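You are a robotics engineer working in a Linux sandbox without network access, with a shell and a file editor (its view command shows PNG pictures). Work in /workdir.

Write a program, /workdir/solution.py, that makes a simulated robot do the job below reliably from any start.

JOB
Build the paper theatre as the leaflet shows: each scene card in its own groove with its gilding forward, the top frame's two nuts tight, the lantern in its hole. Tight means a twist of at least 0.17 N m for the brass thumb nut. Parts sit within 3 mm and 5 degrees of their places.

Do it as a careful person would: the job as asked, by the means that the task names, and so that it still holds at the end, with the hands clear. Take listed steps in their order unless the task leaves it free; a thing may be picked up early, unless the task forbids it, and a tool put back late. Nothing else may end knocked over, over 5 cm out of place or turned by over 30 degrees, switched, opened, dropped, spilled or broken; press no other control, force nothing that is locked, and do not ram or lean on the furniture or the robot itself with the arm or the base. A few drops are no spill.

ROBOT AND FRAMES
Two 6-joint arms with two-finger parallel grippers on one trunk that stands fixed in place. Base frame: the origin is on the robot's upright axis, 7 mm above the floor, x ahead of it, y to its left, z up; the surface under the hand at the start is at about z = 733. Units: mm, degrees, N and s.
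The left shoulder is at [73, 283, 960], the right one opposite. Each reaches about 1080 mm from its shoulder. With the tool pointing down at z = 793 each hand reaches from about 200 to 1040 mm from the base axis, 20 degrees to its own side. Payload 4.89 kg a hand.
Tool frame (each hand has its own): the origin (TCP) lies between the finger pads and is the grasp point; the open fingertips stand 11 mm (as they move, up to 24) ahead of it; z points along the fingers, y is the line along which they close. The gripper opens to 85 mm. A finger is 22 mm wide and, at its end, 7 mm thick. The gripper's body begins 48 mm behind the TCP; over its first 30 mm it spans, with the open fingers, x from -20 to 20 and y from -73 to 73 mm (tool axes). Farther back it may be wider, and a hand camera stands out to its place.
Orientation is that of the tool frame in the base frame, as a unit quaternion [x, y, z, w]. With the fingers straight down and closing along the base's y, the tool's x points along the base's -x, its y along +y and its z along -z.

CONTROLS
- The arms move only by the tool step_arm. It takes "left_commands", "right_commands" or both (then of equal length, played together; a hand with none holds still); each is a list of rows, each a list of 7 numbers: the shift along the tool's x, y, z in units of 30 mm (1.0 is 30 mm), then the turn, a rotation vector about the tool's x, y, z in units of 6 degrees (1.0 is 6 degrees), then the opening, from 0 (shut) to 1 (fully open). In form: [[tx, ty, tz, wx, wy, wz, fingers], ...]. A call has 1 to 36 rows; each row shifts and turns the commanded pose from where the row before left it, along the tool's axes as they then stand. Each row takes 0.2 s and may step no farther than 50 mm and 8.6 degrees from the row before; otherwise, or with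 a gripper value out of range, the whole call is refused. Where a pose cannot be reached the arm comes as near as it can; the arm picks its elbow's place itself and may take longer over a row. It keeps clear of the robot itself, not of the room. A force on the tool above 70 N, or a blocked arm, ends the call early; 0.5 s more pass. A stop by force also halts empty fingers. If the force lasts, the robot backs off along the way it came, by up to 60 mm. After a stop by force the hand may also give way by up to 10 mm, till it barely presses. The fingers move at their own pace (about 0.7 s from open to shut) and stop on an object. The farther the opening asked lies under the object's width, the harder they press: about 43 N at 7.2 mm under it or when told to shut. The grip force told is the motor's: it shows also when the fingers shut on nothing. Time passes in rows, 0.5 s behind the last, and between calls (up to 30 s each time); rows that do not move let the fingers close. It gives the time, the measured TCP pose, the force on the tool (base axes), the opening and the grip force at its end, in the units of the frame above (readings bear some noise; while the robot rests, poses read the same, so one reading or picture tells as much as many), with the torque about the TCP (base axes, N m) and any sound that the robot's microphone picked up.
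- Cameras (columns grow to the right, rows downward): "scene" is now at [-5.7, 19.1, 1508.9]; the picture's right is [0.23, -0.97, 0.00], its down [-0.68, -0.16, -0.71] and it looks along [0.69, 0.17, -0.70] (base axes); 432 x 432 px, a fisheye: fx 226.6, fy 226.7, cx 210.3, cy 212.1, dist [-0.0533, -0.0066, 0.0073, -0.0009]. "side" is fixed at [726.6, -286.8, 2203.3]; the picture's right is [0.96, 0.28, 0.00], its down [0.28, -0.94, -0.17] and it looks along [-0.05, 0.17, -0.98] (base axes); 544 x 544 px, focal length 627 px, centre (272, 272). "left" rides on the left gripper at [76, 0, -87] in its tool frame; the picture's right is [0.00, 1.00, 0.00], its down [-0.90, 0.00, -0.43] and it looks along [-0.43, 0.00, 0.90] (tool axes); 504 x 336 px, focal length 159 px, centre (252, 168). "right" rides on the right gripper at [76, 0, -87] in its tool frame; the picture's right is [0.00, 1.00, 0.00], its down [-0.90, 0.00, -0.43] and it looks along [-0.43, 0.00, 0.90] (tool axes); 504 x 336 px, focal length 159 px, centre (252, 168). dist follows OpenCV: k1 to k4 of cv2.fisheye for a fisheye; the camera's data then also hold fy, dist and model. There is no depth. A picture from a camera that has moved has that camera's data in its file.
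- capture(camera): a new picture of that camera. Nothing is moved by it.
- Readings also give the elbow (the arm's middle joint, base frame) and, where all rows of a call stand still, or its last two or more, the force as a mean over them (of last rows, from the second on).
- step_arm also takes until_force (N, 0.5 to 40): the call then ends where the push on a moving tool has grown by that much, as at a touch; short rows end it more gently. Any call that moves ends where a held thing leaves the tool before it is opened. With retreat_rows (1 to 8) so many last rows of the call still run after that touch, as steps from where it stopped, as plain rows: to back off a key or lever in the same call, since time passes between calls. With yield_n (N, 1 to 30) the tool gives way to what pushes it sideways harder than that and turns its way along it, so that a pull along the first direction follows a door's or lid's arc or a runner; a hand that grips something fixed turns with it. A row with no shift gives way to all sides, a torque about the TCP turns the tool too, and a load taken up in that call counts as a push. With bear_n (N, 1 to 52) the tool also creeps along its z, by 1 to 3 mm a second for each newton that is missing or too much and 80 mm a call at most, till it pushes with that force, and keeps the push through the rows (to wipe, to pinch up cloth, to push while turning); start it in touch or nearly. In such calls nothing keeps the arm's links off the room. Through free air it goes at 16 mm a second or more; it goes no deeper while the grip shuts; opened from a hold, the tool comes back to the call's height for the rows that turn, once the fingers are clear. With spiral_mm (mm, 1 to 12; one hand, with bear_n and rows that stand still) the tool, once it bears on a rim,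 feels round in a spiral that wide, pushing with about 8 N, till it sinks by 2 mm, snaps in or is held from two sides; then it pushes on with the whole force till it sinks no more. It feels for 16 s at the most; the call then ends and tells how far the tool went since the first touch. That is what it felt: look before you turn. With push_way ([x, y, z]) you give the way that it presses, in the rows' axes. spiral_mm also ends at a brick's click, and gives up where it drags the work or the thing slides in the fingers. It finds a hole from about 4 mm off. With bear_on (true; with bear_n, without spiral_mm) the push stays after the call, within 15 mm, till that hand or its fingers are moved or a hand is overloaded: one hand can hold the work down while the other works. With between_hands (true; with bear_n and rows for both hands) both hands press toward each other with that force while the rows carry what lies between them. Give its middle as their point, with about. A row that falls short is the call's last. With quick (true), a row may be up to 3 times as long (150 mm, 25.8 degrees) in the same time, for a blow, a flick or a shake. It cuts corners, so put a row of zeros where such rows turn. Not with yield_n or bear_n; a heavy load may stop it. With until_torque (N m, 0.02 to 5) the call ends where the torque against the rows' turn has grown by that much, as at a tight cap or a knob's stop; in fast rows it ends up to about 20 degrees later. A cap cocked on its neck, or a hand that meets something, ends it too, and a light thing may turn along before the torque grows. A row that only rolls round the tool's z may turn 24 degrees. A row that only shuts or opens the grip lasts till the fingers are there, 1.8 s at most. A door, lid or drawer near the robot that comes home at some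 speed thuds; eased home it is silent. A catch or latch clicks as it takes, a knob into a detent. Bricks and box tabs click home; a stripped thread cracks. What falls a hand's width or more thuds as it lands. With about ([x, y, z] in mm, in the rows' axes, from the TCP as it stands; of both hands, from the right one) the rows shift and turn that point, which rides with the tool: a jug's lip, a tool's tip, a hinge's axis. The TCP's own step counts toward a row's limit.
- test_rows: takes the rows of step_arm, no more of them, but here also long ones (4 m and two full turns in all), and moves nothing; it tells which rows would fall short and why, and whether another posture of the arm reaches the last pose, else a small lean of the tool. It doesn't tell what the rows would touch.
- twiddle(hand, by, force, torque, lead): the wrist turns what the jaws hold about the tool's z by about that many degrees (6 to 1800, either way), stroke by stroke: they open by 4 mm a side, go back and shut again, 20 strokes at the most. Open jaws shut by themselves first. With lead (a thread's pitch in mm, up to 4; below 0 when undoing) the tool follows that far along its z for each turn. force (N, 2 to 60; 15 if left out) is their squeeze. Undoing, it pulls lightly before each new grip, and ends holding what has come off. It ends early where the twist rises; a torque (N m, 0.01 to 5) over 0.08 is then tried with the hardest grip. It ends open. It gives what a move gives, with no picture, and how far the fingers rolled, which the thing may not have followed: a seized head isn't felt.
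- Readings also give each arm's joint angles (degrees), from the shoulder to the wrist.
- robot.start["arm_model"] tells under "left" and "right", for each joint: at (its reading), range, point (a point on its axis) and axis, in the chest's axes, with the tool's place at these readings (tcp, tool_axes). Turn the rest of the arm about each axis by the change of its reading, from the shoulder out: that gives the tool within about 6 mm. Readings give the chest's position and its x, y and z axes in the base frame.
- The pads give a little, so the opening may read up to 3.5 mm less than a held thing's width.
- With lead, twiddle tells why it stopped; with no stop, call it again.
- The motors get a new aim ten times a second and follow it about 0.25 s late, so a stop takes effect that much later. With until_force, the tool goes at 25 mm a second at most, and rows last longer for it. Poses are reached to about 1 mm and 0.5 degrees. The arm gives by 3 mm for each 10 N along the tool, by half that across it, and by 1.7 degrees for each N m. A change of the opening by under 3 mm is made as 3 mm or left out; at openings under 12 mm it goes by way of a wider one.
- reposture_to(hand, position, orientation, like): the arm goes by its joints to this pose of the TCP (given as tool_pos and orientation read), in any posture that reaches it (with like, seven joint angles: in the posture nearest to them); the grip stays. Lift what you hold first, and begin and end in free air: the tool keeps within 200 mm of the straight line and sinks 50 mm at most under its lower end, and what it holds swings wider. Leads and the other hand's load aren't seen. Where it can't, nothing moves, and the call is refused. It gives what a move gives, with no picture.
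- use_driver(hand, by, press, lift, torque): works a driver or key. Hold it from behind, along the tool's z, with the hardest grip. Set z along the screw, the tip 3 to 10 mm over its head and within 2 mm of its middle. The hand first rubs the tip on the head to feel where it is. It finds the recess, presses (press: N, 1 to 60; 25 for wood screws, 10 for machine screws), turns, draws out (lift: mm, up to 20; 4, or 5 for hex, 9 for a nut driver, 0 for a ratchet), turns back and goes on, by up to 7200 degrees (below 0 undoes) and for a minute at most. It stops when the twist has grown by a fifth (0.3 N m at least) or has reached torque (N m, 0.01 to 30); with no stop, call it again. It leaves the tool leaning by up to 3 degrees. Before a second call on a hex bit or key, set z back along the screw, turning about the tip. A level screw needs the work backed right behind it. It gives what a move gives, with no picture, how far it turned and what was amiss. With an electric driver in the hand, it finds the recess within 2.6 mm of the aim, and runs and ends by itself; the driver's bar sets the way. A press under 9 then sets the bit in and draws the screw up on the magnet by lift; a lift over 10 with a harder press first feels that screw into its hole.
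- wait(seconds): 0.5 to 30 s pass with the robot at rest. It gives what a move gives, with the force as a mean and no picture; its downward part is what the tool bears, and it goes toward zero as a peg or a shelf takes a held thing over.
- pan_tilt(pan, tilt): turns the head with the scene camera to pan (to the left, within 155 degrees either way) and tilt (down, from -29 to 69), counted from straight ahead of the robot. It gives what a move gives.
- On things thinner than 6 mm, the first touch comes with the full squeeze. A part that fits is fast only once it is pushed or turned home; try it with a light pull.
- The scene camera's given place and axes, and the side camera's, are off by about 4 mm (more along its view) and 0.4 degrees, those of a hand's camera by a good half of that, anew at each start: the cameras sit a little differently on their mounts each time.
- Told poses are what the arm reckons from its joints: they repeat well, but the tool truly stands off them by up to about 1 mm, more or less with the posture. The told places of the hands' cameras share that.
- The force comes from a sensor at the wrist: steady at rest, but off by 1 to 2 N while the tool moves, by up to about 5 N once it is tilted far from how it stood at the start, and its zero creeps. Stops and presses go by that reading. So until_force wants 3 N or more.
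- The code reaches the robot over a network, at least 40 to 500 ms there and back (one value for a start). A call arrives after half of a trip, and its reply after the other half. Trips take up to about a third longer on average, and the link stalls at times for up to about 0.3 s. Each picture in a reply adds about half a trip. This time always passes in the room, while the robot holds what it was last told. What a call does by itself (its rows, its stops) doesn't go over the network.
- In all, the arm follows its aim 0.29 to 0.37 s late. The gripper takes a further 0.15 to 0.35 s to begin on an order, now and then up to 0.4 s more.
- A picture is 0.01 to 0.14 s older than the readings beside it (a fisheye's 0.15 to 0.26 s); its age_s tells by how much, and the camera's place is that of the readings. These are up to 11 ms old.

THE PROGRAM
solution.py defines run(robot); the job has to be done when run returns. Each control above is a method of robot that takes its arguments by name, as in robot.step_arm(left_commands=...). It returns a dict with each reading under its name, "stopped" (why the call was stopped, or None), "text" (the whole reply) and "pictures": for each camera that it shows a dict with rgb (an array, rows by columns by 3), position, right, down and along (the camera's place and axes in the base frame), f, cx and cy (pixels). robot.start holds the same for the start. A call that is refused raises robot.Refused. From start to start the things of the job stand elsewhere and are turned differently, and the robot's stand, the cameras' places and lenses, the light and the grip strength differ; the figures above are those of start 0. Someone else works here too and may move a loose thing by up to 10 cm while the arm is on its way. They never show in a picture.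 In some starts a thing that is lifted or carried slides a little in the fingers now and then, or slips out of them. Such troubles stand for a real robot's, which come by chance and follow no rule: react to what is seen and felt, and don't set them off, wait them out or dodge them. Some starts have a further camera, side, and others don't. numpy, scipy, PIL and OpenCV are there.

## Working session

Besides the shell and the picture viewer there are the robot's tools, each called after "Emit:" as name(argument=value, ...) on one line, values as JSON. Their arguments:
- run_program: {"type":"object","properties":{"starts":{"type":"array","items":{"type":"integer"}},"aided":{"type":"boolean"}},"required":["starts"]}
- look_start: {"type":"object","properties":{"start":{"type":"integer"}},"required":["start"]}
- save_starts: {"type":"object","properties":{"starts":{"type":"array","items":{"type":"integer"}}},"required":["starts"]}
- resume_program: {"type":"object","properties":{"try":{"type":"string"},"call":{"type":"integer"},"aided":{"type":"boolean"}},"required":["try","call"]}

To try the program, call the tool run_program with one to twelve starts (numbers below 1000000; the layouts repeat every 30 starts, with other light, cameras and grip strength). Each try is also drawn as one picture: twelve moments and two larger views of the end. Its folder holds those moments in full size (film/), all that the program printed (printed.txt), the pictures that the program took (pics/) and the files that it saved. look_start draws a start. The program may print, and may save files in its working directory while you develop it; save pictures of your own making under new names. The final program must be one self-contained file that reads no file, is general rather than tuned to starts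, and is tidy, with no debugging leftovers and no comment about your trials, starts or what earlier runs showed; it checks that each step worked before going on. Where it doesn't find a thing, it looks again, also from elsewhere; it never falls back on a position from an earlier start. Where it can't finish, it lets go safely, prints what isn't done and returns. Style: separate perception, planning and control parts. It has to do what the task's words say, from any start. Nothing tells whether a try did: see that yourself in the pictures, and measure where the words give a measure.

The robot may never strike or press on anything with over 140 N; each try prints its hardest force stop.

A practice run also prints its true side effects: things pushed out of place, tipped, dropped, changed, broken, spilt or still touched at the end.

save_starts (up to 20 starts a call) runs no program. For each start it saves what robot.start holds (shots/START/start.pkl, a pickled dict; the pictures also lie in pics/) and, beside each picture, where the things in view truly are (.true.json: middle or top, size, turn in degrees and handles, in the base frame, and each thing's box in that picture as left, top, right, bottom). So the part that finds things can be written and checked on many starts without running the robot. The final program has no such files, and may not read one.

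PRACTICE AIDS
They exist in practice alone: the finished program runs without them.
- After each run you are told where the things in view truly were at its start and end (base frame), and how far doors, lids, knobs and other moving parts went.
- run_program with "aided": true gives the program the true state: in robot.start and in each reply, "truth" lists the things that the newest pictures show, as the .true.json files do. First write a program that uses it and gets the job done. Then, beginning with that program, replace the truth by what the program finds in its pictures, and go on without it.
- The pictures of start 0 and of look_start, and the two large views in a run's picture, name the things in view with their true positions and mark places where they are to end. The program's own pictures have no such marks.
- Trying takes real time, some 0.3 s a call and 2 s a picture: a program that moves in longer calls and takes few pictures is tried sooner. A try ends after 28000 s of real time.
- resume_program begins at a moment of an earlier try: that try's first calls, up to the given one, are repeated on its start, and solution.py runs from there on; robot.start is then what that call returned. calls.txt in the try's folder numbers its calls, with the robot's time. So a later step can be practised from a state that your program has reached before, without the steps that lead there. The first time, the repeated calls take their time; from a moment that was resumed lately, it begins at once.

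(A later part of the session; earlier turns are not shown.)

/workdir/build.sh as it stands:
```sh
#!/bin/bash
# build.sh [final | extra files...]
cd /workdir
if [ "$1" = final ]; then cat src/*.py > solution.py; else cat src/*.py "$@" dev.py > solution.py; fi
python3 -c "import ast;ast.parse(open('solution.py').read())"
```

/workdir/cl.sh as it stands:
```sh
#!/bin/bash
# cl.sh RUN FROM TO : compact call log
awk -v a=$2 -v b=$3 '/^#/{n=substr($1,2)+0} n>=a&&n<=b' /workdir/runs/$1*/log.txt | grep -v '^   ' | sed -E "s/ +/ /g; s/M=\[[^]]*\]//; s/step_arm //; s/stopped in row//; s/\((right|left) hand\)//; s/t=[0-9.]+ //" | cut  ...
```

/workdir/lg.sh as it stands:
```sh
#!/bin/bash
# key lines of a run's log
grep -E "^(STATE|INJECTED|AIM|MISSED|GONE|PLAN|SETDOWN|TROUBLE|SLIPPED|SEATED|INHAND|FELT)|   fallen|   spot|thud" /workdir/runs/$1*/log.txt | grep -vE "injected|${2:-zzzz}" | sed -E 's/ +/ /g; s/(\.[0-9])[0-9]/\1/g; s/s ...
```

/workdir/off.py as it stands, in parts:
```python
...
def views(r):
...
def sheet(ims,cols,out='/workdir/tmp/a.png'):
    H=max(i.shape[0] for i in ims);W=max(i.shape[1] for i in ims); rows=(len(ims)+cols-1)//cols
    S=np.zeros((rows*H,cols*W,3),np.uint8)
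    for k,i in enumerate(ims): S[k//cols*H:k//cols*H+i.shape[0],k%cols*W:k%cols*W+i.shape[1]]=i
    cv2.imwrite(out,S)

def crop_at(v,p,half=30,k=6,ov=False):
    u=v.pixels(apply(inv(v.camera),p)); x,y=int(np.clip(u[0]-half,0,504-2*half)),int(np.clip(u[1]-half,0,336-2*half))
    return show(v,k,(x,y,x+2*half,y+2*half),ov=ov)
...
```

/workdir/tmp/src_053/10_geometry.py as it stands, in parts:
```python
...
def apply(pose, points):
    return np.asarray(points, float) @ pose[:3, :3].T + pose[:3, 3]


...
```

Emit:
resume_program(try="033_start36", call=421, aided=true)

```text
start 36: the program ran to its end; ended at 2034 s after 297 calls; force stops 0; side effects: pt lamp on the floor; picture: runs/063_start36/film.png
truly, at the start (base frame, mm): grooved wall middle [607.0, 175.0, 801.0], turned -175.0 degrees; grooved wall middle [608.0, -297.0, 801.0], turned -175.0 degrees; sky scene card middle [559.0, -301.0, 796.0], turned -85.0 degrees; hill scene card middle [519.0, 167.0, 796.0], turned -85.0 degrees; town scene card middle [440.0, 160.0, 796.0], turned -85.0 degrees; forest scene card middle [520.0, -305.0, 796.0], turned -85.0 degrees; fence scene card middle [558.0, 170.0, 796.0], turned -85.0 degrees; curtain scene card middle [482.0, -308.0, 796.0], turned -85.0 degrees; arch scene card middle [478.0, 163.0, 796.0], turned -85.0 degrees; top frame middle [722.0, -293.0, 752.0], turned -76.0 degrees; toy street lantern middle [561.0, -422.0, 787.0], turned -85.0 degrees; brass thumb nut middle [625.0, 350.0, 755.0], turned -24.0 degrees; brass thumb nut middle [756.0, -9.0, 755.0], turned -42.0 degrees; theatre plinth middle [590.0, -63.0, 812.0], turned -85.0 degrees; leaflet middle [923.0, -11.0, 881.0], turned -78.0 degrees; fibre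 paste jar lid middle [953.0, 491.0, 810.0], turned -81.0 degrees
truly, at the end (base frame, mm): grooved wall middle [600.0, 8.0, 806.0], turned -85.0 degrees; grooved wall middle [611.0, -131.0, 806.0], turned 95.0 degrees; sky scene card middle [653.0, -59.0, 809.0], turned -86.0 degrees; hill scene card middle [637.0, -60.0, 809.0], turned -86.0 degrees; town scene card middle [621.0, -60.0, 809.0], turned -86.0 degrees; forest scene card middle [606.0, -62.0, 809.0], turned -86.0 degrees; fence scene card middle [590.0, -63.0, 809.0], turned -85.0 degrees; curtain scene card middle [573.0, -64.0, 809.0], turned -85.0 degrees; arch scene card middle [558.0, -66.0, 809.0], turned -86.0 degrees; top frame middle [606.0, -63.0, 858.0], turned 94.0 degrees; brass thumb nut middle [598.0, 26.0, 870.0], turned -32.0 degrees; soft gel jar lid middle [1061.0, -524.0, 810.0], turned -76.0 degrees; soft gel jar middle [1061.0, -524.0, 781.0], turned -76.0 degrees
22 505 [([515.0, -27.0, 792.0], 78.0, 0)]
24 607 [([515.0, -26.0, 792.0], 6.0, 0)]
FAILED Trouble('the part was not found')
```

```bash
cd /workdir && ./lg.sh 063 '^PLAN|spot' | cut -c1-110| head -60
```

```text
STATE 421 ('fit_lantern',)
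AIM lantern [-0.4 0.0 -0.6] 0 0 toy street lantern
INJECTED lantern 14
 fallen Lantern [433, 435, 437] [ 484.3 -132.3 755.2 ] tilt 89 121; [ 484.4 -132.3 755.0] tilt 90 113; [ 484.4
AIM lantern fallen [0.6 0.2 0.0] 89 90 toy street lantern
SETDOWN
INHAND Lantern 446 [ 0.2 -0.1 0.4] TRUE lantern off [ 0.8 -0.3 0.0] tilt 91 est [ 0.2 0.0 -0.0]
 fallen Lantern [460, 462, 464] [455.3 -72.9 754.1 ] tilt 89 112; [455.3 -72.9 754.1] tilt 88 110; [455.1 -72.
AIM lantern fallen [ 0. -0.3 -0.5] 89 90 toy street lantern
INHAND Lantern 473 [-0.0 -5.5 -0.1] TRUE lantern off [ 0.3 0.1 -0.9] tilt 1 est [-2.4 0.0 5.3]
AIM lantern [ 0.2 -0.8 0.8] 1 1 toy street lantern
INHAND Lantern 490 [-0.4 -0.5 0. ] TRUE lantern off [ 1.0 0.3 -0.0] tilt 0 est [-0.2 0.2 0.6]
INHAND Lantern 492 [-0.4 -1. 0. ] TRUE lantern off [1.1 0.2 1.1] tilt 1 est [-0.4 0.2 0.5]
SEATED lantern [ 0.2 -0.0 0.2 -0.0 -0.0 0. ]
AIM lantern [ 0.5 -0.3 -0.1] 0 0 toy street lantern
SETDOWN
INHAND Lantern 516 [-0.8 -1.3 -0. ] TRUE lantern off [ 0.7 0.5 -0.8] tilt 0 est [-0.6 0.4 0.1]
STATE 527 ('fit_lantern',)
AIM lantern [ 0.3 -0.4 -0.6] 0 0 toy street lantern
INJECTED lantern 16
 fallen Lantern [540, 542, 544] [482.1 -59.5 755.7] tilt 89 132; [482.1 -59.5 755.6] tilt 89 126; [482.1 -59.5
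AIM lantern fallen [ 0.9 -0.7 0.8] 89 90 toy street lantern
SETDOWN
INHAND Lantern 553 [ 0.3 0.1 -0.1] TRUE lantern off [1.1 0.4 0.4] tilt 91 est [ 0.0 -0.1 0.4]
 fallen Lantern [568, 570, 572] [456.7 -73.4 755.3] tilt 89 97; [457.1 -73.3 754.8] tilt 89 92; [457.4 -73.2 7
AIM lantern fallen [-0.5 0.5 0.1] 90 90 toy street lantern
INHAND Lantern 581 [ 0.0 -8.9 -0.0] TRUE lantern off [ 0.2 0.2 -0.4] tilt 1 est [-2.2 0. 4.9]
AIM lantern [-0.1 -0.4 -0.1] 1 1 toy street lantern
INHAND Lantern 592 [-0.0 -0.4 -0. ] TRUE lantern off [ 0.6 1.0 -0.1 ] tilt 0 est [-0.1 0.0 0.3]
INHAND Lantern 594 [ 0.0 -1.4 -0. ] TRUE lantern off [1.0 0.3 0.7] tilt 0 est [-0.6 -0.0 0.2]
SEATED lantern [-0.1 -0.8 0.5 -0.0 -0. 0. ]
AIM lantern [ 0.9 -0.8 0.3] 0 0 toy street lantern
SETDOWN
INHAND Lantern 618 [-0.8 -1.5 0. ] TRUE lantern off [ 0.4 0.0 -0.1] tilt 1 est [-0.7 0.4 0.2]
STATE 629 ('fit_lantern',)
AIM lantern [ 0.2 -0.2 -0.6] 1 0 toy street lantern
INJECTED lantern 18
#639 t=1799.5 left 0.2 heard: thud, thud
 fallen Lantern [642, 644, 646]
 fallen Lantern [650, 652, 654]
 fallen Lantern [658, 660, 662]
 fallen Lantern [666, 668, 670]
 fallen Lantern [674, 676, 678]
 fallen Lantern [682, 684, 686]
 fallen Lantern [690, 692, 694]
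 fallen Lantern [698, 700, 702]
 fallen Lantern [706, 708, 710]
 fallen Lantern [714, 716, 718]
TROUBLE ('the part was not found',) ['g:2059', 'fit_lantern:1906', 'fit:1870', 'locate:1628']
TROUBLE Trouble('the part was not found') ['run:2133', 'run:1988', 'resumed:1983', 'g:2059', 'fit_lantern:1906
```

```bash
cd /workdir && ./build.sh && rm -rf tmp/src_064 && cp -r src tmp/src_064 && df -h . | tail -1
```

```text
/dev/vda        252G  5.0G   77G   7% /
```

Emit:
run_program(starts=[65,66,67,68,69,70,71,72,73,74,75,76])

```text
start 65: the program ran to its end; ended at 1477 s after 477 calls; force stops 0; side effects: none; picture: runs/064_start65/film.png
truly, at the start (base frame, mm): grooved wall middle [754.0, 261.0, 799.0], turned 178.0 degrees; grooved wall middle [700.0, -208.0, 799.0], turned 178.0 degrees; sky scene card middle [651.0, -206.0, 794.0], turned -92.0 degrees; hill scene card middle [666.0, 263.0, 794.0], turned -92.0 degrees; town scene card middle [586.0, 266.0, 794.0], turned -92.0 degrees; forest scene card middle [612.0, -205.0, 794.0], turned -92.0 degrees; fence scene card middle [705.0, 262.0, 794.0], turned -92.0 degrees; curtain scene card middle [573.0, -204.0, 794.0], turned -92.0 degrees; arch scene card middle [625.0, 265.0, 794.0], turned -92.0 degrees; top frame middle [863.0, -287.0, 750.0], turned -177.0 degrees; toy street lantern middle [638.0, -326.0, 784.0], turned -92.0 degrees; brass thumb nut middle [841.0, 194.0, 753.0], turned -136.0 degrees; brass thumb nut middle [690.0, 384.0, 753.0], turned 143.0 degrees; theatre plinth middle [709.0, 27.0, 810.0], turned -92.0 degrees
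truly, at the end (base frame, mm): grooved wall middle [728.0, 95.0, 804.0], turned -92.0 degrees; grooved wall middle [724.0, -43.0, 804.0], turned 88.0 degrees; sky scene card middle [774.0, 24.0, 807.0], turned -92.0 degrees; hill scene card middle [758.0, 25.0, 807.0], turned -92.0 degrees; town scene card middle [742.0, 25.0, 807.0], turned -92.0 degrees; forest scene card middle [726.0, 25.0, 807.0], turned -92.0 degrees; fence scene card middle [710.0, 27.0, 807.0], turned -92.0 degrees; curtain scene card middle [694.0, 26.0, 807.0], turned -92.0 degrees; arch scene card middle [678.0, 27.0, 807.0], turned -92.0 degrees; top frame middle [726.0, 27.0, 856.0], turned -92.0 degrees; toy street lantern middle [641.0, 71.0, 790.0], turned -92.0 degrees; brass thumb nut middle [723.0, -62.0, 867.0], turned -160.0 degrees; brass thumb nut middle [729.0, 114.0, 868.0], turned 104.0 degrees
The theatre is built.

start 66: the program ran to its end; ended at 1768 s after 624 calls; force stops 0; side effects: none; picture: runs/064_start66/film.png
truly, at the start (base frame, mm): grooved wall middle [607.0, 175.0, 801.0], turned -175.0 degrees; grooved wall middle [608.0, -297.0, 801.0], turned -175.0 degrees; sky scene card middle [559.0, -301.0, 796.0], turned -85.0 degrees; hill scene card middle [519.0, 167.0, 796.0], turned -85.0 degrees; town scene card middle [440.0, 160.0, 796.0], turned -85.0 degrees; forest scene card middle [520.0, -305.0, 796.0], turned -85.0 degrees; fence scene card middle [558.0, 170.0, 796.0], turned -85.0 degrees; curtain scene card middle [482.0, -308.0, 796.0], turned -85.0 degrees; arch scene card middle [478.0, 163.0, 796.0], turned -85.0 degrees; top frame middle [722.0, -293.0, 752.0], turned -76.0 degrees; toy street lantern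 middle [561.0, -422.0, 787.0], turned -85.0 degrees; brass thumb nut middle [625.0, 350.0, 755.0], turned -24.0 degrees; brass thumb nut middle [756.0, -9.0, 755.0], turned -42.0 degrees; theatre plinth middle [590.0, -63.0, 812.0], turned -85.0 degrees
truly, at the end (base frame, mm): grooved wall middle [600.0, 8.0, 806.0], turned -85.0 degrees; grooved wall middle [612.0, -130.0, 806.0], turned 95.0 degrees; sky scene card middle [653.0, -58.0, 809.0], turned -85.0 degrees; hill scene card middle [637.0, -57.0, 809.0], turned -85.0 degrees; town scene card middle [621.0, -59.0, 809.0], turned -85.0 degrees; forest scene card middle [605.0, -60.0, 809.0], turned -85.0 degrees; fence scene card middle [589.0, -62.0, 809.0], turned -85.0 degrees; curtain scene card middle [574.0, -63.0, 809.0], turned -85.0 degrees; arch scene card middle [558.0, -65.0, 809.0], turned -85.0 degrees; top frame middle [606.0, -61.0, 858.0], turned -85.0 degrees; toy street lantern middle [541.0, -25.0, 777.0], turned 91.0 degrees; brass thumb nut middle [598.0, 27.0, 870.0], turned -62.0 degrees; brass thumb nut middle [613.0, -149.0, 870.0], turned -26.0 degrees
Stopped at the lantern: the part was not found.
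Not done: the lantern.

start 67: the program ran to its end; ended at 1447 s after 471 calls; force stops 0; side effects: none; picture: runs/064_start67/film.png
truly, at the start (base frame, mm): grooved wall middle [647.0, 45.0, 802.0], turned 175.0 degrees; grooved wall middle [567.0, -420.0, 802.0], turned 175.0 degrees; sky scene card middle [518.0, -416.0, 797.0], turned -95.0 degrees; hill scene card middle [559.0, 52.0, 797.0], turned -95.0 degrees; town scene card middle [480.0, 59.0, 797.0], turned -95.0 degrees; forest scene card middle [479.0, -412.0, 797.0], turned -95.0 degrees; fence scene card middle [598.0, 49.0, 797.0], turned -95.0 degrees; curtain scene card middle [440.0, -409.0, 797.0], turned -95.0 degrees; arch scene card middle [518.0, 56.0, 797.0], turned -95.0 degrees; top frame middle [718.0, -534.0, 753.0], turned 6.0 degrees; toy street lantern middle [499.0, -534.0, 787.0], turned -95.0 degrees; brass thumb nut middle [700.0, 185.0, 756.0], turned -77.0 degrees; brass thumb nut middle [457.0, -148.0, 756.0], turned 158.0 degrees; theatre plinth middle [589.0, -186.0, 813.0], turned -95.0 degrees; leaflet middle [859.0, -179.0, 882.0], turned -75.0 degrees
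truly, at the end (base frame, mm): grooved wall middle [611.0, -119.0, 807.0], turned -95.0 degrees; grooved wall middle [599.0, -256.0, 807.0], turned 85.0 degrees; sky scene card middle [652.0, -193.0, 810.0], turned -95.0 degrees; hill scene card middle [636.0, -191.0, 810.0], turned -95.0 degrees; town scene card middle [620.0, -190.0, 810.0], turned -95.0 degrees; forest scene card middle [604.0, -188.0, 810.0], turned -95.0 degrees; fence scene card middle [589.0, -187.0, 810.0], turned -95.0 degrees; curtain scene card middle [573.0, -185.0, 810.0], turned -95.0 degrees; arch scene card middle [557.0, -184.0, 810.0], turned -95.0 degrees; top frame middle [604.0, -187.0, 859.0], turned 85.0 degrees; toy street lantern middle [521.0, -137.0, 793.0], turned 175.0 degrees; brass thumb nut middle [613.0, -100.0, 871.0], turned -120.0 degrees; brass thumb nut middle [597.0, -275.0, 871.0], turned 133.0 degrees
The theatre is built.

start 68: the program ran to its end; ended at 1434 s after 447 calls; force stops 0; side effects: none; picture: runs/064_start68/film.png
truly, at the start (base frame, mm): grooved wall middle [687.0, 118.0, 788.0], turned -179.0 degrees; grooved wall middle [655.0, -352.0, 788.0], turned -179.0 degrees; sky scene card middle [606.0, -353.0, 783.0], turned -89.0 degrees; hill scene card middle [599.0, 117.0, 783.0], turned -89.0 degrees; town scene card middle [519.0, 115.0, 783.0], turned -89.0 degrees; forest scene card middle [567.0, -354.0, 783.0], turned -89.0 degrees; fence scene card middle [638.0, 117.0, 783.0], turned -89.0 degrees; curtain scene card middle [528.0, -355.0, 783.0], turned -89.0 degrees; arch scene card middle [558.0, 116.0, 783.0], turned -89.0 degrees; top frame middle [754.0, -424.0, 740.0], turned -87.0 degrees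; toy street lantern middle [599.0, -473.0, 774.0], turned -89.0 degrees; brass thumb nut middle [468.0, 171.0, 742.0], turned 84.0 degrees; brass thumb nut middle [547.0, 233.0, 742.0], turned 7.0 degrees; theatre plinth middle [653.0, -117.0, 799.0], turned -89.0 degrees; leaflet middle [926.0, -11.0, 868.0], turned -72.0 degrees
truly, at the end (base frame, mm): grooved wall middle [668.0, -47.0, 793.0], turned -89.0 degrees; grooved wall middle [669.0, -186.0, 793.0], turned 91.0 degrees; sky scene card middle [716.0, -115.0, 796.0], turned -89.0 degrees; hill scene card middle [700.0, -117.0, 796.0], turned -89.0 degrees; town scene card middle [684.0, -117.0, 796.0], turned -89.0 degrees; forest scene card middle [668.0, -116.0, 796.0], turned -89.0 degrees; fence scene card middle [652.0, -116.0, 796.0], turned -89.0 degrees; curtain scene card middle [637.0, -117.0, 796.0], turned -89.0 degrees; arch scene card middle [621.0, -117.0, 796.0], turned -89.0 degrees; top frame middle [668.0, -117.0, 846.0], turned -89.0 degrees; toy street lantern middle [582.0, -76.0, 780.0], turned -89.0 degrees; brass thumb nut middle [670.0, -205.0, 857.0], turned 83.0 degrees; brass thumb nut middle [668.0, -29.0, 857.0], turned -8.0 degrees
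The theatre is built.

start 69: the program ran to its end; ended at 1539 s after 500 calls; force stops 0; side effects: none; picture: runs/064_start69/film.png
truly, at the start (base frame, mm): grooved wall middle [679.0, 25.0, 801.0], turned 174.0 degrees; grooved wall middle [588.0, -438.0, 801.0], turned 174.0 degrees; sky scene card middle [539.0, -432.0, 796.0], turned -96.0 degrees; hill scene card middle [592.0, 35.0, 796.0], turned -96.0 degrees; town scene card middle [512.0, 44.0, 796.0], turned -96.0 degrees; forest scene card middle [500.0, -428.0, 796.0], turned -96.0 degrees; fence scene card middle [630.0, 31.0, 796.0], turned -96.0 degrees; curtain scene card middle [462.0, -424.0, 796.0], turned -96.0 degrees; arch scene card middle [551.0, 39.0, 796.0], turned -96.0 degrees; top frame middle [727.0, -499.0, 753.0], turned -80.0 degrees; toy street lantern middle [517.0, -550.0, 787.0], turned -96.0 degrees; brass thumb nut middle [726.0, 33.0, 755.0], turned 94.0 degrees; brass thumb nut middle [475.0, -94.0, 755.0], turned -32.0 degrees; theatre plinth middle [615.0, -204.0, 812.0], turned -96.0 degrees
truly, at the end (base frame, mm): grooved wall middle [640.0, -138.0, 806.0], turned -97.0 degrees; grooved wall middle [624.0, -276.0, 806.0], turned 83.0 degrees; sky scene card middle [679.0, -211.0, 809.0], turned -97.0 degrees; hill scene card middle [663.0, -210.0, 809.0], turned -97.0 degrees; town scene card middle [647.0, -209.0, 809.0], turned -97.0 degrees; forest scene card middle [631.0, -208.0, 809.0], turned -97.0 degrees; fence scene card middle [616.0, -204.0, 809.0], turned -97.0 degrees; curtain scene card middle [600.0, -204.0, 809.0], turned -97.0 degrees; arch scene card middle [584.0, -201.0, 809.0], turned -97.0 degrees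; top frame middle [631.0, -206.0, 858.0], turned 83.0 degrees; toy street lantern middle [549.0, -154.0, 793.0], turned 173.0 degrees; brass thumb nut middle [641.0, -119.0, 870.0], turned 56.0 degrees; brass thumb nut middle [621.0, -294.0, 870.0], turned -69.0 degrees
The theatre is built.

start 70: the program ran to its end; ended at 1418 s after 446 calls; force stops 0; side effects: none; picture: runs/064_start70/film.png
truly, at the start (base frame, mm): grooved wall middle [730.0, 274.0, 783.0], turned -179.0 degrees; grooved wall middle [698.0, -197.0, 783.0], turned -179.0 degrees; sky scene card middle [649.0, -197.0, 778.0], turned -89.0 degrees; hill scene card middle [642.0, 273.0, 778.0], turned -89.0 degrees; town scene card middle [562.0, 271.0, 778.0], turned -89.0 degrees; forest scene card middle [610.0, -198.0, 778.0], turned -89.0 degrees; fence scene card middle [681.0, 273.0, 778.0], turned -89.0 degrees; curtain scene card middle [571.0, -199.0, 778.0], turned -89.0 degrees; arch scene card middle [601.0, 272.0, 778.0], turned -89.0 degrees; top frame middle [839.0, -238.0, 735.0], turned -98.0 degrees; toy street lantern middle [642.0, -318.0, 769.0], turned -89.0 degrees; brass thumb nut middle [679.0, 490.0, 737.0], turned -120.0 degrees; brass thumb nut middle [823.0, 287.0, 737.0], turned 25.0 degrees; theatre plinth middle [696.0, 38.0, 794.0], turned -89.0 degrees
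truly, at the end (base frame, mm): grooved wall middle [712.0, 108.0, 788.0], turned -89.0 degrees; grooved wall middle [714.0, -31.0, 788.0], turned 91.0 degrees; sky scene card middle [760.0, 38.0, 791.0], turned -89.0 degrees; hill scene card middle [744.0, 39.0, 791.0], turned -89.0 degrees; town scene card middle [728.0, 39.0, 791.0], turned -89.0 degrees; forest scene card middle [713.0, 38.0, 791.0], turned -89.0 degrees; fence scene card middle [697.0, 38.0, 791.0], turned -89.0 degrees; curtain scene card middle [681.0, 38.0, 791.0], turned -89.0 degrees; arch scene card middle [665.0, 39.0, 791.0], turned -89.0 degrees; top frame middle [713.0, 38.0, 841.0], turned -89.0 degrees; toy street lantern middle [626.0, 79.0, 775.0], turned -89.0 degrees; brass thumb nut middle [711.0, 126.0, 852.0], turned -157.0 degrees; brass thumb nut middle [714.0, -50.0, 852.0], turned -3.0 degrees
The theatre is built.

start 71: the program ran to its end; ended at 1458 s after 474 calls; force stops 0; side effects: none; picture: runs/064_start71/film.png
truly, at the start (base frame, mm): grooved wall middle [811.0, 52.0, 803.0], turned 174.0 degrees; grooved wall middle [721.0, -411.0, 803.0], turned 174.0 degrees; sky scene card middle [672.0, -406.0, 798.0], turned -96.0 degrees; hill scene card middle [724.0, 61.0, 798.0], turned -96.0 degrees; town scene card middle [644.0, 70.0, 798.0], turned -96.0 degrees; forest scene card middle [634.0, -402.0, 798.0], turned -96.0 degrees; fence scene card middle [762.0, 57.0, 798.0], turned -96.0 degrees; curtain scene card middle [595.0, -398.0, 798.0], turned -96.0 degrees; arch scene card middle [683.0, 65.0, 798.0], turned -96.0 degrees; top frame middle [810.0, -453.0, 754.0], turned -97.0 degrees; toy street lantern middle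 [651.0, -525.0, 788.0], turned -96.0 degrees; brass thumb nut middle [817.0, 225.0, 757.0], turned 171.0 degrees; brass thumb nut middle [947.0, 105.0, 757.0], turned -84.0 degrees; theatre plinth middle [748.0, -178.0, 814.0], turned -96.0 degrees
truly, at the end (base frame, mm): grooved wall middle [773.0, -111.0, 808.0], turned -97.0 degrees; grooved wall middle [757.0, -248.0, 808.0], turned 83.0 degrees; sky scene card middle [812.0, -185.0, 811.0], turned -97.0 degrees; hill scene card middle [796.0, -183.0, 811.0], turned -97.0 degrees; town scene card middle [780.0, -182.0, 811.0], turned -97.0 degrees; forest scene card middle [765.0, -180.0, 811.0], turned -97.0 degrees; fence scene card middle [749.0, -177.0, 811.0], turned -97.0 degrees; curtain scene card middle [733.0, -176.0, 811.0], turned -97.0 degrees; arch scene card middle [717.0, -173.0, 811.0], turned -97.0 degrees; top frame middle [765.0, -180.0, 860.0], turned 83.0 degrees; toy street lantern middle [683.0, -128.0, 794.0], turned -96.0 degrees; brass thumb nut middle [775.0, -92.0, 872.0], turned 128.0 degrees; brass thumb nut middle [754.0, -267.0, 872.0], turned -143.0 degrees
The theatre is built.

start 72: the program ran to its end; ended at 1613 s after 575 calls; force stops 0; side effects: none; picture: runs/064_start72/film.png
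truly, at the start (base frame, mm): grooved wall middle [700.0, 55.0, 798.0], turned 174.0 degrees; grooved wall middle [610.0, -408.0, 798.0], turned 174.0 degrees; sky scene card middle [561.0, -403.0, 793.0], turned -96.0 degrees; hill scene card middle [613.0, 64.0, 793.0], turned -96.0 degrees; town scene card middle [533.0, 73.0, 793.0], turned -96.0 degrees; forest scene card middle [522.0, -399.0, 793.0], turned -96.0 degrees; fence scene card middle [651.0, 60.0, 793.0], turned -96.0 degrees; curtain scene card middle [483.0, -394.0, 793.0], turned -96.0 degrees; arch scene card middle [572.0, 69.0, 793.0], turned -96.0 degrees; top frame middle [707.0, -467.0, 750.0], turned -95.0 degrees; toy street lantern middle [539.0, -521.0, 784.0], turned -96.0 degrees; brass thumb nut middle [528.0, 200.0, 752.0], turned -101.0 degrees; brass thumb nut middle [627.0, 269.0, 752.0], turned -103.0 degrees; theatre plinth middle [637.0, -175.0, 809.0], turned -96.0 degrees; leaflet middle [962.0, -261.0, 878.0], turned -88.0 degrees
truly, at the end (base frame, mm): grooved wall middle [661.0, -109.0, 803.0], turned -97.0 degrees; grooved wall middle [645.0, -246.0, 803.0], turned 83.0 degrees; sky scene card middle [700.0, -184.0, 806.0], turned -97.0 degrees; hill scene card middle [684.0, -182.0, 806.0], turned -97.0 degrees; town scene card middle [668.0, -180.0, 806.0], turned -97.0 degrees; forest scene card middle [653.0, -176.0, 806.0], turned -97.0 degrees; fence scene card middle [637.0, -175.0, 806.0], turned -97.0 degrees; curtain scene card middle [621.0, -174.0, 806.0], turned -97.0 degrees; arch scene card middle [605.0, -171.0, 806.0], turned -97.0 degrees; top frame middle [653.0, -177.0, 856.0], turned -97.0 degrees; toy street lantern middle [572.0,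 -125.0, 790.0], turned 173.0 degrees; brass thumb nut middle [642.0, -264.0, 867.0], turned -99.0 degrees; brass thumb nut middle [663.0, -89.0, 867.0], turned -52.0 degrees
The theatre is built.

start 73: the program ran to its end; ended at 1446 s after 485 calls; force stops 0; side effects: none; picture: runs/064_start73/film.png
truly, at the start (base frame, mm): grooved wall middle [640.0, 177.0, 799.0], turned 179.0 degrees; grooved wall middle [595.0, -292.0, 799.0], turned 179.0 degrees; sky scene card middle [546.0, -292.0, 794.0], turned -91.0 degrees; hill scene card middle [552.0, 178.0, 794.0], turned -91.0 degrees; town scene card middle [472.0, 179.0, 794.0], turned -91.0 degrees; forest scene card middle [507.0, -291.0, 794.0], turned -91.0 degrees; fence scene card middle [591.0, 178.0, 794.0], turned -91.0 degrees; curtain scene card middle [468.0, -291.0, 794.0], turned -91.0 degrees; arch scene card middle [511.0, 179.0, 794.0], turned -91.0 degrees; top frame middle [775.0, -304.0, 750.0], turned -82.0 degrees; toy street lantern middle [536.0, -412.0, 784.0], turned -91.0 degrees; brass thumb nut middle [701.0, 413.0, 753.0], turned 76.0 degrees; brass thumb nut middle [468.0, -2.0, 753.0], turned 171.0 degrees; leaflet middle [880.0, 54.0, 878.0], turned -98.0 degrees; theatre plinth middle [600.0, -57.0, 810.0], turned -91.0 degrees
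truly, at the end (base frame, mm): grooved wall middle [617.0, 12.0, 804.0], turned -91.0 degrees; grooved wall middle [615.0, -126.0, 804.0], turned 89.0 degrees; sky scene card middle [664.0, -58.0, 807.0], turned -91.0 degrees; hill scene card middle [648.0, -57.0, 807.0], turned -91.0 degrees; town scene card middle [632.0, -58.0, 807.0], turned -91.0 degrees; forest scene card middle [616.0, -58.0, 807.0], turned -91.0 degrees; fence scene card middle [600.0, -57.0, 807.0], turned -91.0 degrees; curtain scene card middle [584.0, -56.0, 807.0], turned -91.0 degrees; arch scene card middle [568.0, -57.0, 807.0], turned -91.0 degrees; top frame middle [616.0, -57.0, 856.0], turned 89.0 degrees; toy street lantern middle [529.0, -14.0, 790.0], turned 29.0 degrees; brass thumb nut middle [617.0, 31.0, 868.0], turned 35.0 degrees; brass thumb nut middle [614.0, -145.0, 868.0], turned 144.0 degrees
The theatre is built.

start 74: the program ran to its end; ended at 1400 s after 463 calls; force stops 0; side effects: none; picture: runs/064_start74/film.png
truly, at the start (base frame, mm): grooved wall middle [797.0, 3.0, 787.0], turned 174.0 degrees; grooved wall middle [707.0, -460.0, 787.0], turned 174.0 degrees; sky scene card middle [658.0, -455.0, 782.0], turned -96.0 degrees; hill scene card middle [709.0, 12.0, 782.0], turned -96.0 degrees; town scene card middle [630.0, 21.0, 782.0], turned -96.0 degrees; forest scene card middle [620.0, -451.0, 782.0], turned -96.0 degrees; fence scene card middle [748.0, 8.0, 782.0], turned -96.0 degrees; curtain scene card middle [581.0, -447.0, 782.0], turned -96.0 degrees; arch scene card middle [668.0, 17.0, 782.0], turned -96.0 degrees; top frame middle [917.0, -533.0, 738.0], turned -105.0 degrees; toy street lantern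 middle [637.0, -573.0, 772.0], turned -96.0 degrees; brass thumb nut middle [891.0, 58.0, 741.0], turned 117.0 degrees; brass thumb nut middle [580.0, -197.0, 741.0], turned 99.0 degrees; theatre plinth middle [734.0, -227.0, 798.0], turned -96.0 degrees
truly, at the end (base frame, mm): grooved wall middle [757.0, -160.0, 792.0], turned -96.0 degrees; grooved wall middle [743.0, -297.0, 792.0], turned 84.0 degrees; sky scene card middle [797.0, -234.0, 795.0], turned -96.0 degrees; hill scene card middle [782.0, -232.0, 795.0], turned -96.0 degrees; town scene card middle [766.0, -230.0, 795.0], turned -96.0 degrees; forest scene card middle [750.0, -229.0, 795.0], turned -96.0 degrees; fence scene card middle [734.0, -226.0, 795.0], turned -96.0 degrees; curtain scene card middle [718.0, -226.0, 795.0], turned -96.0 degrees; arch scene card middle [702.0, -224.0, 795.0], turned -96.0 degrees; top frame middle [750.0, -228.0, 844.0], turned 83.0 degrees; toy street lantern middle [668.0, -177.0, 778.0], turned -96.0 degrees; brass thumb nut middle [759.0, -140.0, 856.0], turned 74.0 degrees; brass thumb nut middle [740.0, -315.0, 856.0], turned 98.0 degrees
The theatre is built.

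start 75: the program ran to its end; ended at 1390 s after 451 calls; force stops 0; side effects: none; picture: runs/064_start75/film.png
truly, at the start (base frame, mm): grooved wall middle [791.0, 140.0, 786.0], turned 176.0 degrees; grooved wall middle [715.0, -326.0, 786.0], turned 176.0 degrees; sky scene card middle [666.0, -322.0, 781.0], turned -94.0 degrees; hill scene card middle [703.0, 147.0, 781.0], turned -94.0 degrees; town scene card middle [623.0, 153.0, 781.0], turned -94.0 degrees; forest scene card middle [627.0, -319.0, 781.0], turned -94.0 degrees; fence scene card middle [742.0, 144.0, 781.0], turned -94.0 degrees; curtain scene card middle [589.0, -316.0, 781.0], turned -94.0 degrees; arch scene card middle [662.0, 150.0, 781.0], turned -94.0 degrees; top frame middle [816.0, -429.0, 737.0], turned 81.0 degrees; toy street lantern middle [648.0, -441.0, 771.0], turned -94.0 degrees; brass thumb nut middle [582.0, 16.0, 740.0], turned -48.0 degrees; brass thumb nut middle [602.0, 269.0, 740.0], turned -116.0 degrees; theatre plinth middle [735.0, -91.0, 797.0], turned -94.0 degrees
truly, at the end (base frame, mm): grooved wall middle [756.0, -24.0, 791.0], turned -94.0 degrees; grooved wall middle [745.0, -162.0, 791.0], turned 86.0 degrees; sky scene card middle [798.0, -96.0, 794.0], turned -94.0 degrees; hill scene card middle [782.0, -96.0, 794.0], turned -94.0 degrees; town scene card middle [766.0, -95.0, 794.0], turned -94.0 degrees; forest scene card middle [750.0, -93.0, 794.0], turned -94.0 degrees; fence scene card middle [735.0, -90.0, 794.0], turned -94.0 degrees; curtain scene card middle [719.0, -90.0, 794.0], turned -94.0 degrees; arch scene card middle [703.0, -88.0, 794.0], turned -94.0 degrees; top frame middle [750.0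, -93.0, 843.0], turned 85.0 degrees; toy street lantern middle [666.0, -44.0, 777.0], turned -94.0 degrees; brass thumb nut middle [744.0, -180.0, 854.0], turned -86.0 degrees; brass thumb nut middle [757.0, -5.0, 855.0], turned -124.0 degrees
The theatre is built.

start 76: the program ran to its end; ended at 1419 s after 462 calls; force stops 0; side effects: none; picture: runs/064_start76/film.png
truly, at the start (base frame, mm): grooved wall middle [768.0, 223.0, 797.0], turned 180.0 degrees; grooved wall middle [727.0, -247.0, 797.0], turned 180.0 degrees; sky scene card middle [678.0, -247.0, 792.0], turned -90.0 degrees; hill scene card middle [680.0, 223.0, 792.0], turned -90.0 degrees; town scene card middle [600.0, 223.0, 792.0], turned -90.0 degrees; forest scene card middle [639.0, -247.0, 792.0], turned -90.0 degrees; fence scene card middle [718.0, 223.0, 792.0], turned -90.0 degrees; curtain scene card middle [600.0, -247.0, 792.0], turned -90.0 degrees; arch scene card middle [638.0, 223.0, 792.0], turned -90.0 degrees; top frame middle [852.0, -289.0, 748.0], turned -67.0 degrees; toy street lantern middle [669.0, -367.0, 782.0], turned -90.0 degrees; brass thumb nut middle [755.0, 419.0, 751.0], turned -17.0 degrees; brass thumb nut middle [890.0, 53.0, 751.0], turned -135.0 degrees; theatre plinth middle [729.0, -12.0, 808.0], turned -90.0 degrees
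truly, at the end (base frame, mm): grooved wall middle [746.0, 57.0, 802.0], turned -90.0 degrees; grooved wall middle [746.0, -81.0, 802.0], turned 90.0 degrees; sky scene card middle [793.0, -12.0, 805.0], turned -90.0 degrees; hill scene card middle [777.0, -11.0, 805.0], turned -90.0 degrees; town scene card middle [761.0, -13.0, 805.0], turned -90.0 degrees; forest scene card middle [746.0, -13.0, 805.0], turned -90.0 degrees; fence scene card middle [730.0, -12.0, 805.0], turned -90.0 degrees; curtain scene card middle [714.0, -13.0, 805.0], turned -90.0 degrees; arch scene card middle [698.0, -11.0, 805.0], turned -90.0 degrees; top frame middle [746.0, -12.0, 854.0], turned -90.0 degrees; toy street lantern middle [659.0, 30.0, 788.0], turned -89.0 degrees; brass thumb nut middle [745.0, 76.0, 866.0], turned -57.0 degrees; brass thumb nut middle [746.0, -100.0, 866.0], turned -118.0 degrees
The theatre is built.
```

```bash
cd /workdir && python3 sm.py 064 | cut -c1-420
```

```text
064_start65 [card fence@183 p2 h1 EVENT#192] | lantern@452 [] cpu 39.37
064_start66 [nut -1@325 p1 h2 ] [lantern@458 p16 h2 EVENT#467 noplan noplan noplan unseated unseated unseated] | lantern@458 ["TROUBLE ('the part was not found',) ['g:2040', 'fit_lantern:1906', 'fit:1870', 'locate:1628']"] cpu 156.04
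064_start67 [wall 1@27 p1 h2 ] | lantern@440 [] cpu 34.75
064_start68  | lantern@422 [] cpu 31.86
064_start69 [wall 1@27 p1 h2 ] [card curtain@234 p2 h1 EVENT#241] [frame@300 p2 h1 gone305] | lantern@471 [] cpu 50.54
064_start70  | lantern@415 [] cpu 32.94
064_start71 [frame@265 p2 h1 gone270] | lantern@449 [] cpu 61.83
064_start72 [card hill@104 p2 h1 EVENT#111] [card town@146 p2 h1 EVENT#153] [nut 1@371 p6 h1 EVENT#381 noplan SETDOWN noplan SETDOWN] | lantern@546 [] cpu 64.53
064_start73  | lantern@465 [] cpu 42.26
064_start74 [wall -1@52 p1 h2 ] [nut -1@306 p2 h1 EVENT#316] | lantern@438 [] cpu 48.06
064_start75  | lantern@429 [] cpu 33.4
064_start76 [frame@259 p2 h1 ] | lantern@435 [] cpu 49.7
```

```bash
cd /workdir; ./lg.sh 064_start66 '^PLAN' | sed -n '/fit_lantern/,$p' | head -24; ./cl.sh 064_start66 500 548 | grep -v "^PLAN"
```

```text
STATE 458 ('fit_lantern',)
SLIPPED ('the part slipped out of the right hand',) ['travel:1539', 'move:1446', '_play2:2098', 'play:1435']
 spot Lantern [470, 472, 474]
 fallen Lantern [470, 472, 474] [ 529.5 -359.2 768.3] tilt 82 109; [ 529.4 -359.1 768.8] tilt 82 103; [ 529.5 -359.2 768.8] tilt 82 102;
INHAND Lantern 484 [ 0.4 -0.1 0.1] 
INHAND Lantern 501 [-0.0 1.8 -0. ] 
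INHAND Lantern 503 [-0.1 1.3 -0.0] 
INHAND Lantern 513 [-0.2 -4.0 0. ] 
INHAND Lantern 515 [-0.4 -4.2 -0. ] 
SEATED lantern None
MISSED lantern
 spot Lantern [542, 544, 546]
 fallen Lantern [542, 544, 546]
 spot Lantern [550, 552, 554]
 fallen Lantern [550, 552, 554]
 spot Lantern [558, 560, 562]
 fallen Lantern [558, 560, 562]
 spot Lantern [566, 568, 570]
 fallen Lantern [566, 568, 570]
 spot Lantern [574, 576, 578]
 fallen Lantern [574, 576, 578]
 spot Lantern [582, 584, 586]
 fallen Lantern [582, 584, 586]
 spot Lantern [589, 591, 593]
#500 left n=23 p=[513.6 -50.4 861.8] w=13.9 F=[ 0.8 -0.3 0.4]  G=35.1 
INHAND Lantern 501 [-0.07 1.8 -0. ] 
#502 left n=5 p=[512.1 -25.6 848.1] w=13.9 F=[0.8 0.4 0.5]  G=34.9 
INHAND Lantern 503 [-0.11 1.34 -0.01] 
LINEUP [512.29 -26.31 827.56]
#504 left n=4 p=[511.8 -26.5 846.6] w=13.9 F=[0.8 0. 0.3]  G=34.5 
#505 left n=4 p=[512.8 -26.6 846.8] w=13.9 F=[0.8 0.1 0.3]  G=35.8 
#506 left n=4 p=[511.7 -26.3 847.6] w=13.9 F=[ 0.8 -0.2 0.3]  G=34.7 
#507 left n=4 p=[512.6 -26.4 846.5] w=13.9 F=[ 0.9 -0.1 0.4]  G=34.9 
#508 left n=4 p=[512.5 -26.2 847.7] w=13.9 F=[0.5 0. 0.3]  G=35.1 
#509 left n=4 p=[511.3 -26.4 846.7] w=13.9 F=[ 0.8 -0.1 0. ]  G=35.0 
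#510 left n=13 {'until_force': 4} p=[511.4 -26.4 839.8] w=13.9 F=[ 1. -0.1 1. ]  G=34.7  10 : TOUCH 
#511 left n=5 {'bear_n': 5} p=[511.5 -26.4 839.8] w=13.9 F=[0.7 0.1 4.9]  G=34.4 
#512 left n=6 p=[514.3 -51.1 855.5] w=13.9 F=[0.8 0.2 0.2]  G=35.0 
INHAND Lantern 513 [-0.23 -4.04 0. ] 
#514 left n=5 p=[512.1 -25.8 859.6] w=13.9 F=[ 0.9 -0.4 0.5]  G=34.4 
INHAND Lantern 515 [-0.46 -4.26 -0. ] 
LINEUP [511.87 -25.86 839.22]
#516 left n=4 p=[511.4 -25.7 853.3] w=13.9 F=[ 1.1 -0.4 0.6]  G=34.7 
#517 left n=4 p=[512.3 -25.9 854.4] w=13.9 F=[0.8 0.2 0.6]  G=34.2 
#518 left n=4 p=[511.6 -25.8 854. ] w=13.9 F=[ 0.7 -0.2 0.4]  G=34.8 
#519 left n=4 p=[511.7 -25.9 854.8] w=13.9 F=[ 0.9 -0.2 0.8]  G=34.5 
#520 left n=4 p=[512.7 -26. 853.6] w=13.9 F=[1.2 0.1 0.3]  G=34.3 
#521 left n=4 p=[511.7 -25.8 854.7] w=13.9 F=[ 0.8 -0.2 0.8]  G=35.0 
#522 left n=14 {'until_force': 4} p=[511.7 -26. 840.4] w=13.9 F=[ 1.2 -0.1 0.9]  G=35.0 
#523 left n=14 {'until_force': 4} p=[511.9 -26. 840. ] w=13.9 F=[ 0.8 -0.1 1.1]  G=35.0  4 : TOUCH 
#524 left n=5 {'bear_n': 5} p=[511.9 -26.1 839.9] w=13.9 F=[1.2 0.1 5.4]  G=34.7 
#525 left n=5 p=[511.9 -26.1 839.9] w=27.1 F=[ 0.9 -0.2 0.7]  G=0.1 
#526 left n=5 p=[511.7 -25.8 868.1] w=27.1 F=[1. 0.2 0.1]  G=0.0 
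#527 left n=7 p=[547.5 -40.5 925.7] w=27.1 F=[0.9 0.1 0.5]  G=0.0 
SEATED lantern None
#529 left n=4 p=[515.5 -24.9 954.1] w=27.1 F=[ 1.3 -0.2 0.3]  G=0.0 
SEATED lantern None
#531 left n=4 p=[488.7 -58.1 925.1] w=27.1 F=[1. 0.2 0.3]  G=0.1 
SEATED lantern None
#533 left n=5 p=[488.8 -58. 925.2] w=27.1 F=[1.2 0.1 0.6]  G=0.0 
#534 left n=6 p=[511.6 -26.3 885.2] w=27.1 F=[ 0.7 -0.2 0.3]  G=0.0 
TAKE
#535 left n=2 p=[511.7 -25.9 867.4] w=27.1 F=[1.1 0.2 0.6]  G=0.0 
#536 left n=11 {'until_force': 5} p=[511.9 -25.9 840.3] w=27.1 F=[1. 0. 0.7]  G=0.1 
#537 left n=5 p=[511.9 -25.9 840.3] w=0.0 F=[ 1.1 -0.1 0.3]  G=25.1 
#538 left n=5 p=[511.9 -25.9 840.3] w=26.8 F=[ 0.8 -0.1 0.6]  G=0.1 
#539 left n=4 p=[511.6 -26.3 887.5] w=26.8 F=[ 1.2 0.3 -0.4]  G=0.1 
MISSED lantern
#540 left n=5 p=[511.6 -26.3 887.4] w=85.2 F=[ 0.8 0. -0.5]  G=0.0 
#541 left n=6 p=[495.8 -27.4 955.1] w=85.2 F=[1.3 0.4 0.3]  G=0.0 
#543 left n=4 p=[532.4 20.8 923.8] w=85.2 F=[0.6 0.1 0.7]  G=0.0 
#545 left n=6 p=[594. -64.7 914.2] w=85.2 F=[0.9 0.3 0.1]  G=0.0 
#547 right n=5 p=[ 430.9 -520.2 1067.8] w=85.2 F=[ 1.4 -0.4 0.5]  G=0.1 
#548 left n=18 p=[ 429.9 519.7 1064.9] w=85.2 F=[ 0.8 -0.3 0.1]  G=0.0 
```

```bash
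cd /workdir; awk '/^#/{n=substr($1,2)+0} n>=478&&n<=515' runs/064_start66/log.txt | grep -E "^#4|fit Lantern|INHAND" | sed -E 's/ +/ /g; s/ F=.*//' | cut -c1-150 | awk '/fit Lantern/{c++; if(c>4) next} !/fit Lantern/{c=0} {print}'; cat > tmp/l2.py <<'E'
from off import *
V=views('064_start66')
ims=[]
for n in (484,487,501,503,513,515):
    v=V[n]; p=apply(v.tool,(0,0,{484:10,487:60}.get(n,20))); ims.append(crop_at(v,p,45,4,n!=513))
for n in (528,544): ims.append(crop_at(V[n],(541,-25,777),60,3))
sheet(ims,4)
E
./py tmp/l2.py
```

```text
#478 t=1422.9 right step_arm n=2 p=[ 530.6 -353.6 826.9] w=16.3
#479 t=1424.5 right step_arm n=4 p=[ 529.9 -353.5 826.6] w=16.3
#480 t=1428.6 right step_arm n=16 {'until_force': 5} p=[ 528.6 -360.4 793. ] w=16.3
#481 t=1431.0 right step_arm n=5 p=[ 528.5 -360.4 793. ] w=5.2
#482 t=1433.4 right step_arm n=8 p=[ 528. -360.4 833.2] w=5.2
#483 t=1438.0 right step_arm n=19 p=[480.7 -19.9 983.4] w=5.2
 fit Lantern views=[484] x=[ 0.13 -0.04 0.14 0.27 -0.78 -0.11] sd=[0.81 0.46 1.69 2.42 2.69 2.05] sup=0.68 n=19
 fit Lantern views=[484] x=[ 0.03 -0.07 0.25 0.4 -0.84 0.1 ] sd=[0.75 0.46 1.59 2.38 2.37 1.95] sup=0.75 n=21
 fit Lantern views=[484] x=[-1.07 -0.03 -0.61 0.28 -0.8 -0.19] sd=[0.81 0.46 1.65 2.42 2.7 2.05] sup=0.75 n=21
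 fit Lantern views=[484] x=[-1.14 -0.08 -1.1 0.46 -0.15 0.13] sd=[0.67 0.45 1.43 2.38 2.26 1.94] sup=0.86 n=24
INHAND Lantern 484 [ 0.46 -0.15 0.13] 
#485 t=1440.1 left step_arm n=5 p=[ 426.7 518.2 1066.6] w=34.4
#486 t=1444.5 left step_arm n=18 p=[ 494.4 8.2 1066.7] w=34.4
 fit Lantern views=[484, 487] x=[-1.16 -0.22 -0.01 -0.05 0.52 0.01] sd=[0.42 0.47 0.21 0.48 0.59 2. ] sup=0.73 n=45
 fit Lantern views=[484, 487] x=[ 0.09 -0.05 -0.62 -0.2 4.16 0. ] sd=[0.51 0.42 0.23 0.45 0.64 2. ] sup=0.72 n=48
#488 t=1446.0 left step_arm n=2 p=[ 493.7 9.7 1047.4] w=34.4
#489 t=1447.6 left step_arm n=4 p=[ 495. 8.6 1047.9] w=34.4
#490 t=1449.2 left step_arm n=4 p=[ 494. 8.6 1048. ] w=34.4
#491 t=1450.8 left step_arm n=4 p=[ 494.7 9.3 1048.2] w=34.4
#492 t=1452.4 left step_arm n=4 p=[ 493.9 8.9 1047.6] w=34.4
#493 t=1454.0 left step_arm n=4 p=[ 495.1 8.7 1048.7] w=34.4
#494 t=1455.5 left step_arm n=4 p=[ 494. 8.5 1047.6] w=34.4
#495 t=1458.7 left step_arm n=12 {'until_force': 5} p=[ 494.1 9.6 1020.4] w=34.4
#496 t=1461.0 left step_arm n=5 p=[ 494.2 9.7 1020.6] w=13.9
#497 t=1463.2 right step_arm n=5 p=[480.7 -19.5 983.1] w=19.9
#498 t=1465.7 right step_arm n=9 p=[ 457. -69.9 1004.2] w=19.9
#499 t=1469.3 right step_arm n=14 p=[ 430.8 -520.3 1067.9] w=19.9
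 fit Lantern views=[501] x=[-0.03 0. -4.28 0. 1.8 -0. ] sd=[0.3 0. 0.75 0.37 0.63 0. ] sup=0.75 n=41
 fit Lantern views=[501] x=[-0.03 0.03 -4.38 -0.07 1.8 -0. ] sd=[0.3 0.23 0.57 0.41 0.44 0.3 ] sup=0.75 n=41
 fit Lantern views=[501] x=[ 0.05 -0. 3.79 -0.15 -4.41 0. ] sd=[0.3 0. 1.13 0.42 0.8 0. ] sup=0.85 n=34
 fit Lantern views=[501] x=[ 0.06 -0.02 4.13 -0. -4.67 0. ] sd=[0.3 0.27 0.82 0.47 0.55 0.3 ] sup=0.82 n=33
INHAND Lantern 501 [-0.07 1.8 -0. ] 
 fit Lantern views=[503] x=[-0.03 0. -4.29 -0.28 1.4 0. ] sd=[0.3 0. 0.76 0.34 0.63 0. ] sup=0.73 n=40
 fit Lantern views=[503] x=[-0.03 0.11 -4.42 -0.11 1.34 -0.01] sd=[0.3 0.23 0.58 0.38 0.43 0.3 ] sup=0.80 n=44
 fit Lantern views=[503] x=[ 0.04 0. 2.78 -0.26 -4.13 -0. ] sd=[0.3 0. 1.01 0.41 0.74 0. ] sup=0.88 n=35
 fit Lantern views=[503] x=[ 0.05 0.03 3.01 -0.21 -4.31 -0. ] sd=[0.3 0.26 0.73 0.46 0.49 0.3 ] sup=0.90 n=36
INHAND Lantern 503 [-0.11 1.34 -0.01] 
 fit Lantern views=[513] x=[-0.03 0. -4.38 -0.34 1.65 -0. ] sd=[0.3 0. 0.73 0.37 0.64 0. ] sup=0.71 n=39
 fit Lantern views=[513] x=[-0.04 0.03 -4.48 -0.36 1.62 -0. ] sd=[0.3 0.23 0.56 0.41 0.45 0.3 ] sup=0.73 n=40
 fit Lantern views=[513] x=[ 0.03 -0. 2.81 -0.23 -3.9 0. ] sd=[0.3 0. 1. 0.41 0.75 0. ] sup=0.85 n=34
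 fit Lantern views=[513] x=[ 0.04 -0.01 2.92 -0.23 -4.04 0. ] sd=[0.3 0.26 0.73 0.46 0.5 0.3 ] sup=0.85 n=34
INHAND Lantern 513 [-0.23 -4.04 0. ] 
 fit Lantern views=[515] x=[-0.03 0. -4.5 -0.33 1.94 -0. ] sd=[0.3 0. 0.73 0.35 0.63 0. ] sup=0.71 n=39
 fit Lantern views=[515] x=[-0.03 0.06 -4.52 -0.25 2.58 -0. ] sd=[0.3 0.24 0.57 0.41 0.41 0.3 ] sup=0.78 n=42
 fit Lantern views=[515] x=[ 0.04 0. 3. -0.48 -4.02 -0. ] sd=[0.3 0. 0.98 0.4 0.73 0. ] sup=0.93 n=37
 fit Lantern views=[515] x=[ 0.05 0.04 3.17 -0.46 -4.26 -0. ] sd=[0.3 0.26 0.71 0.45 0.46 0.3 ] sup=0.97 n=39
INHAND Lantern 515 [-0.46 -4.26 -0. ] 
```

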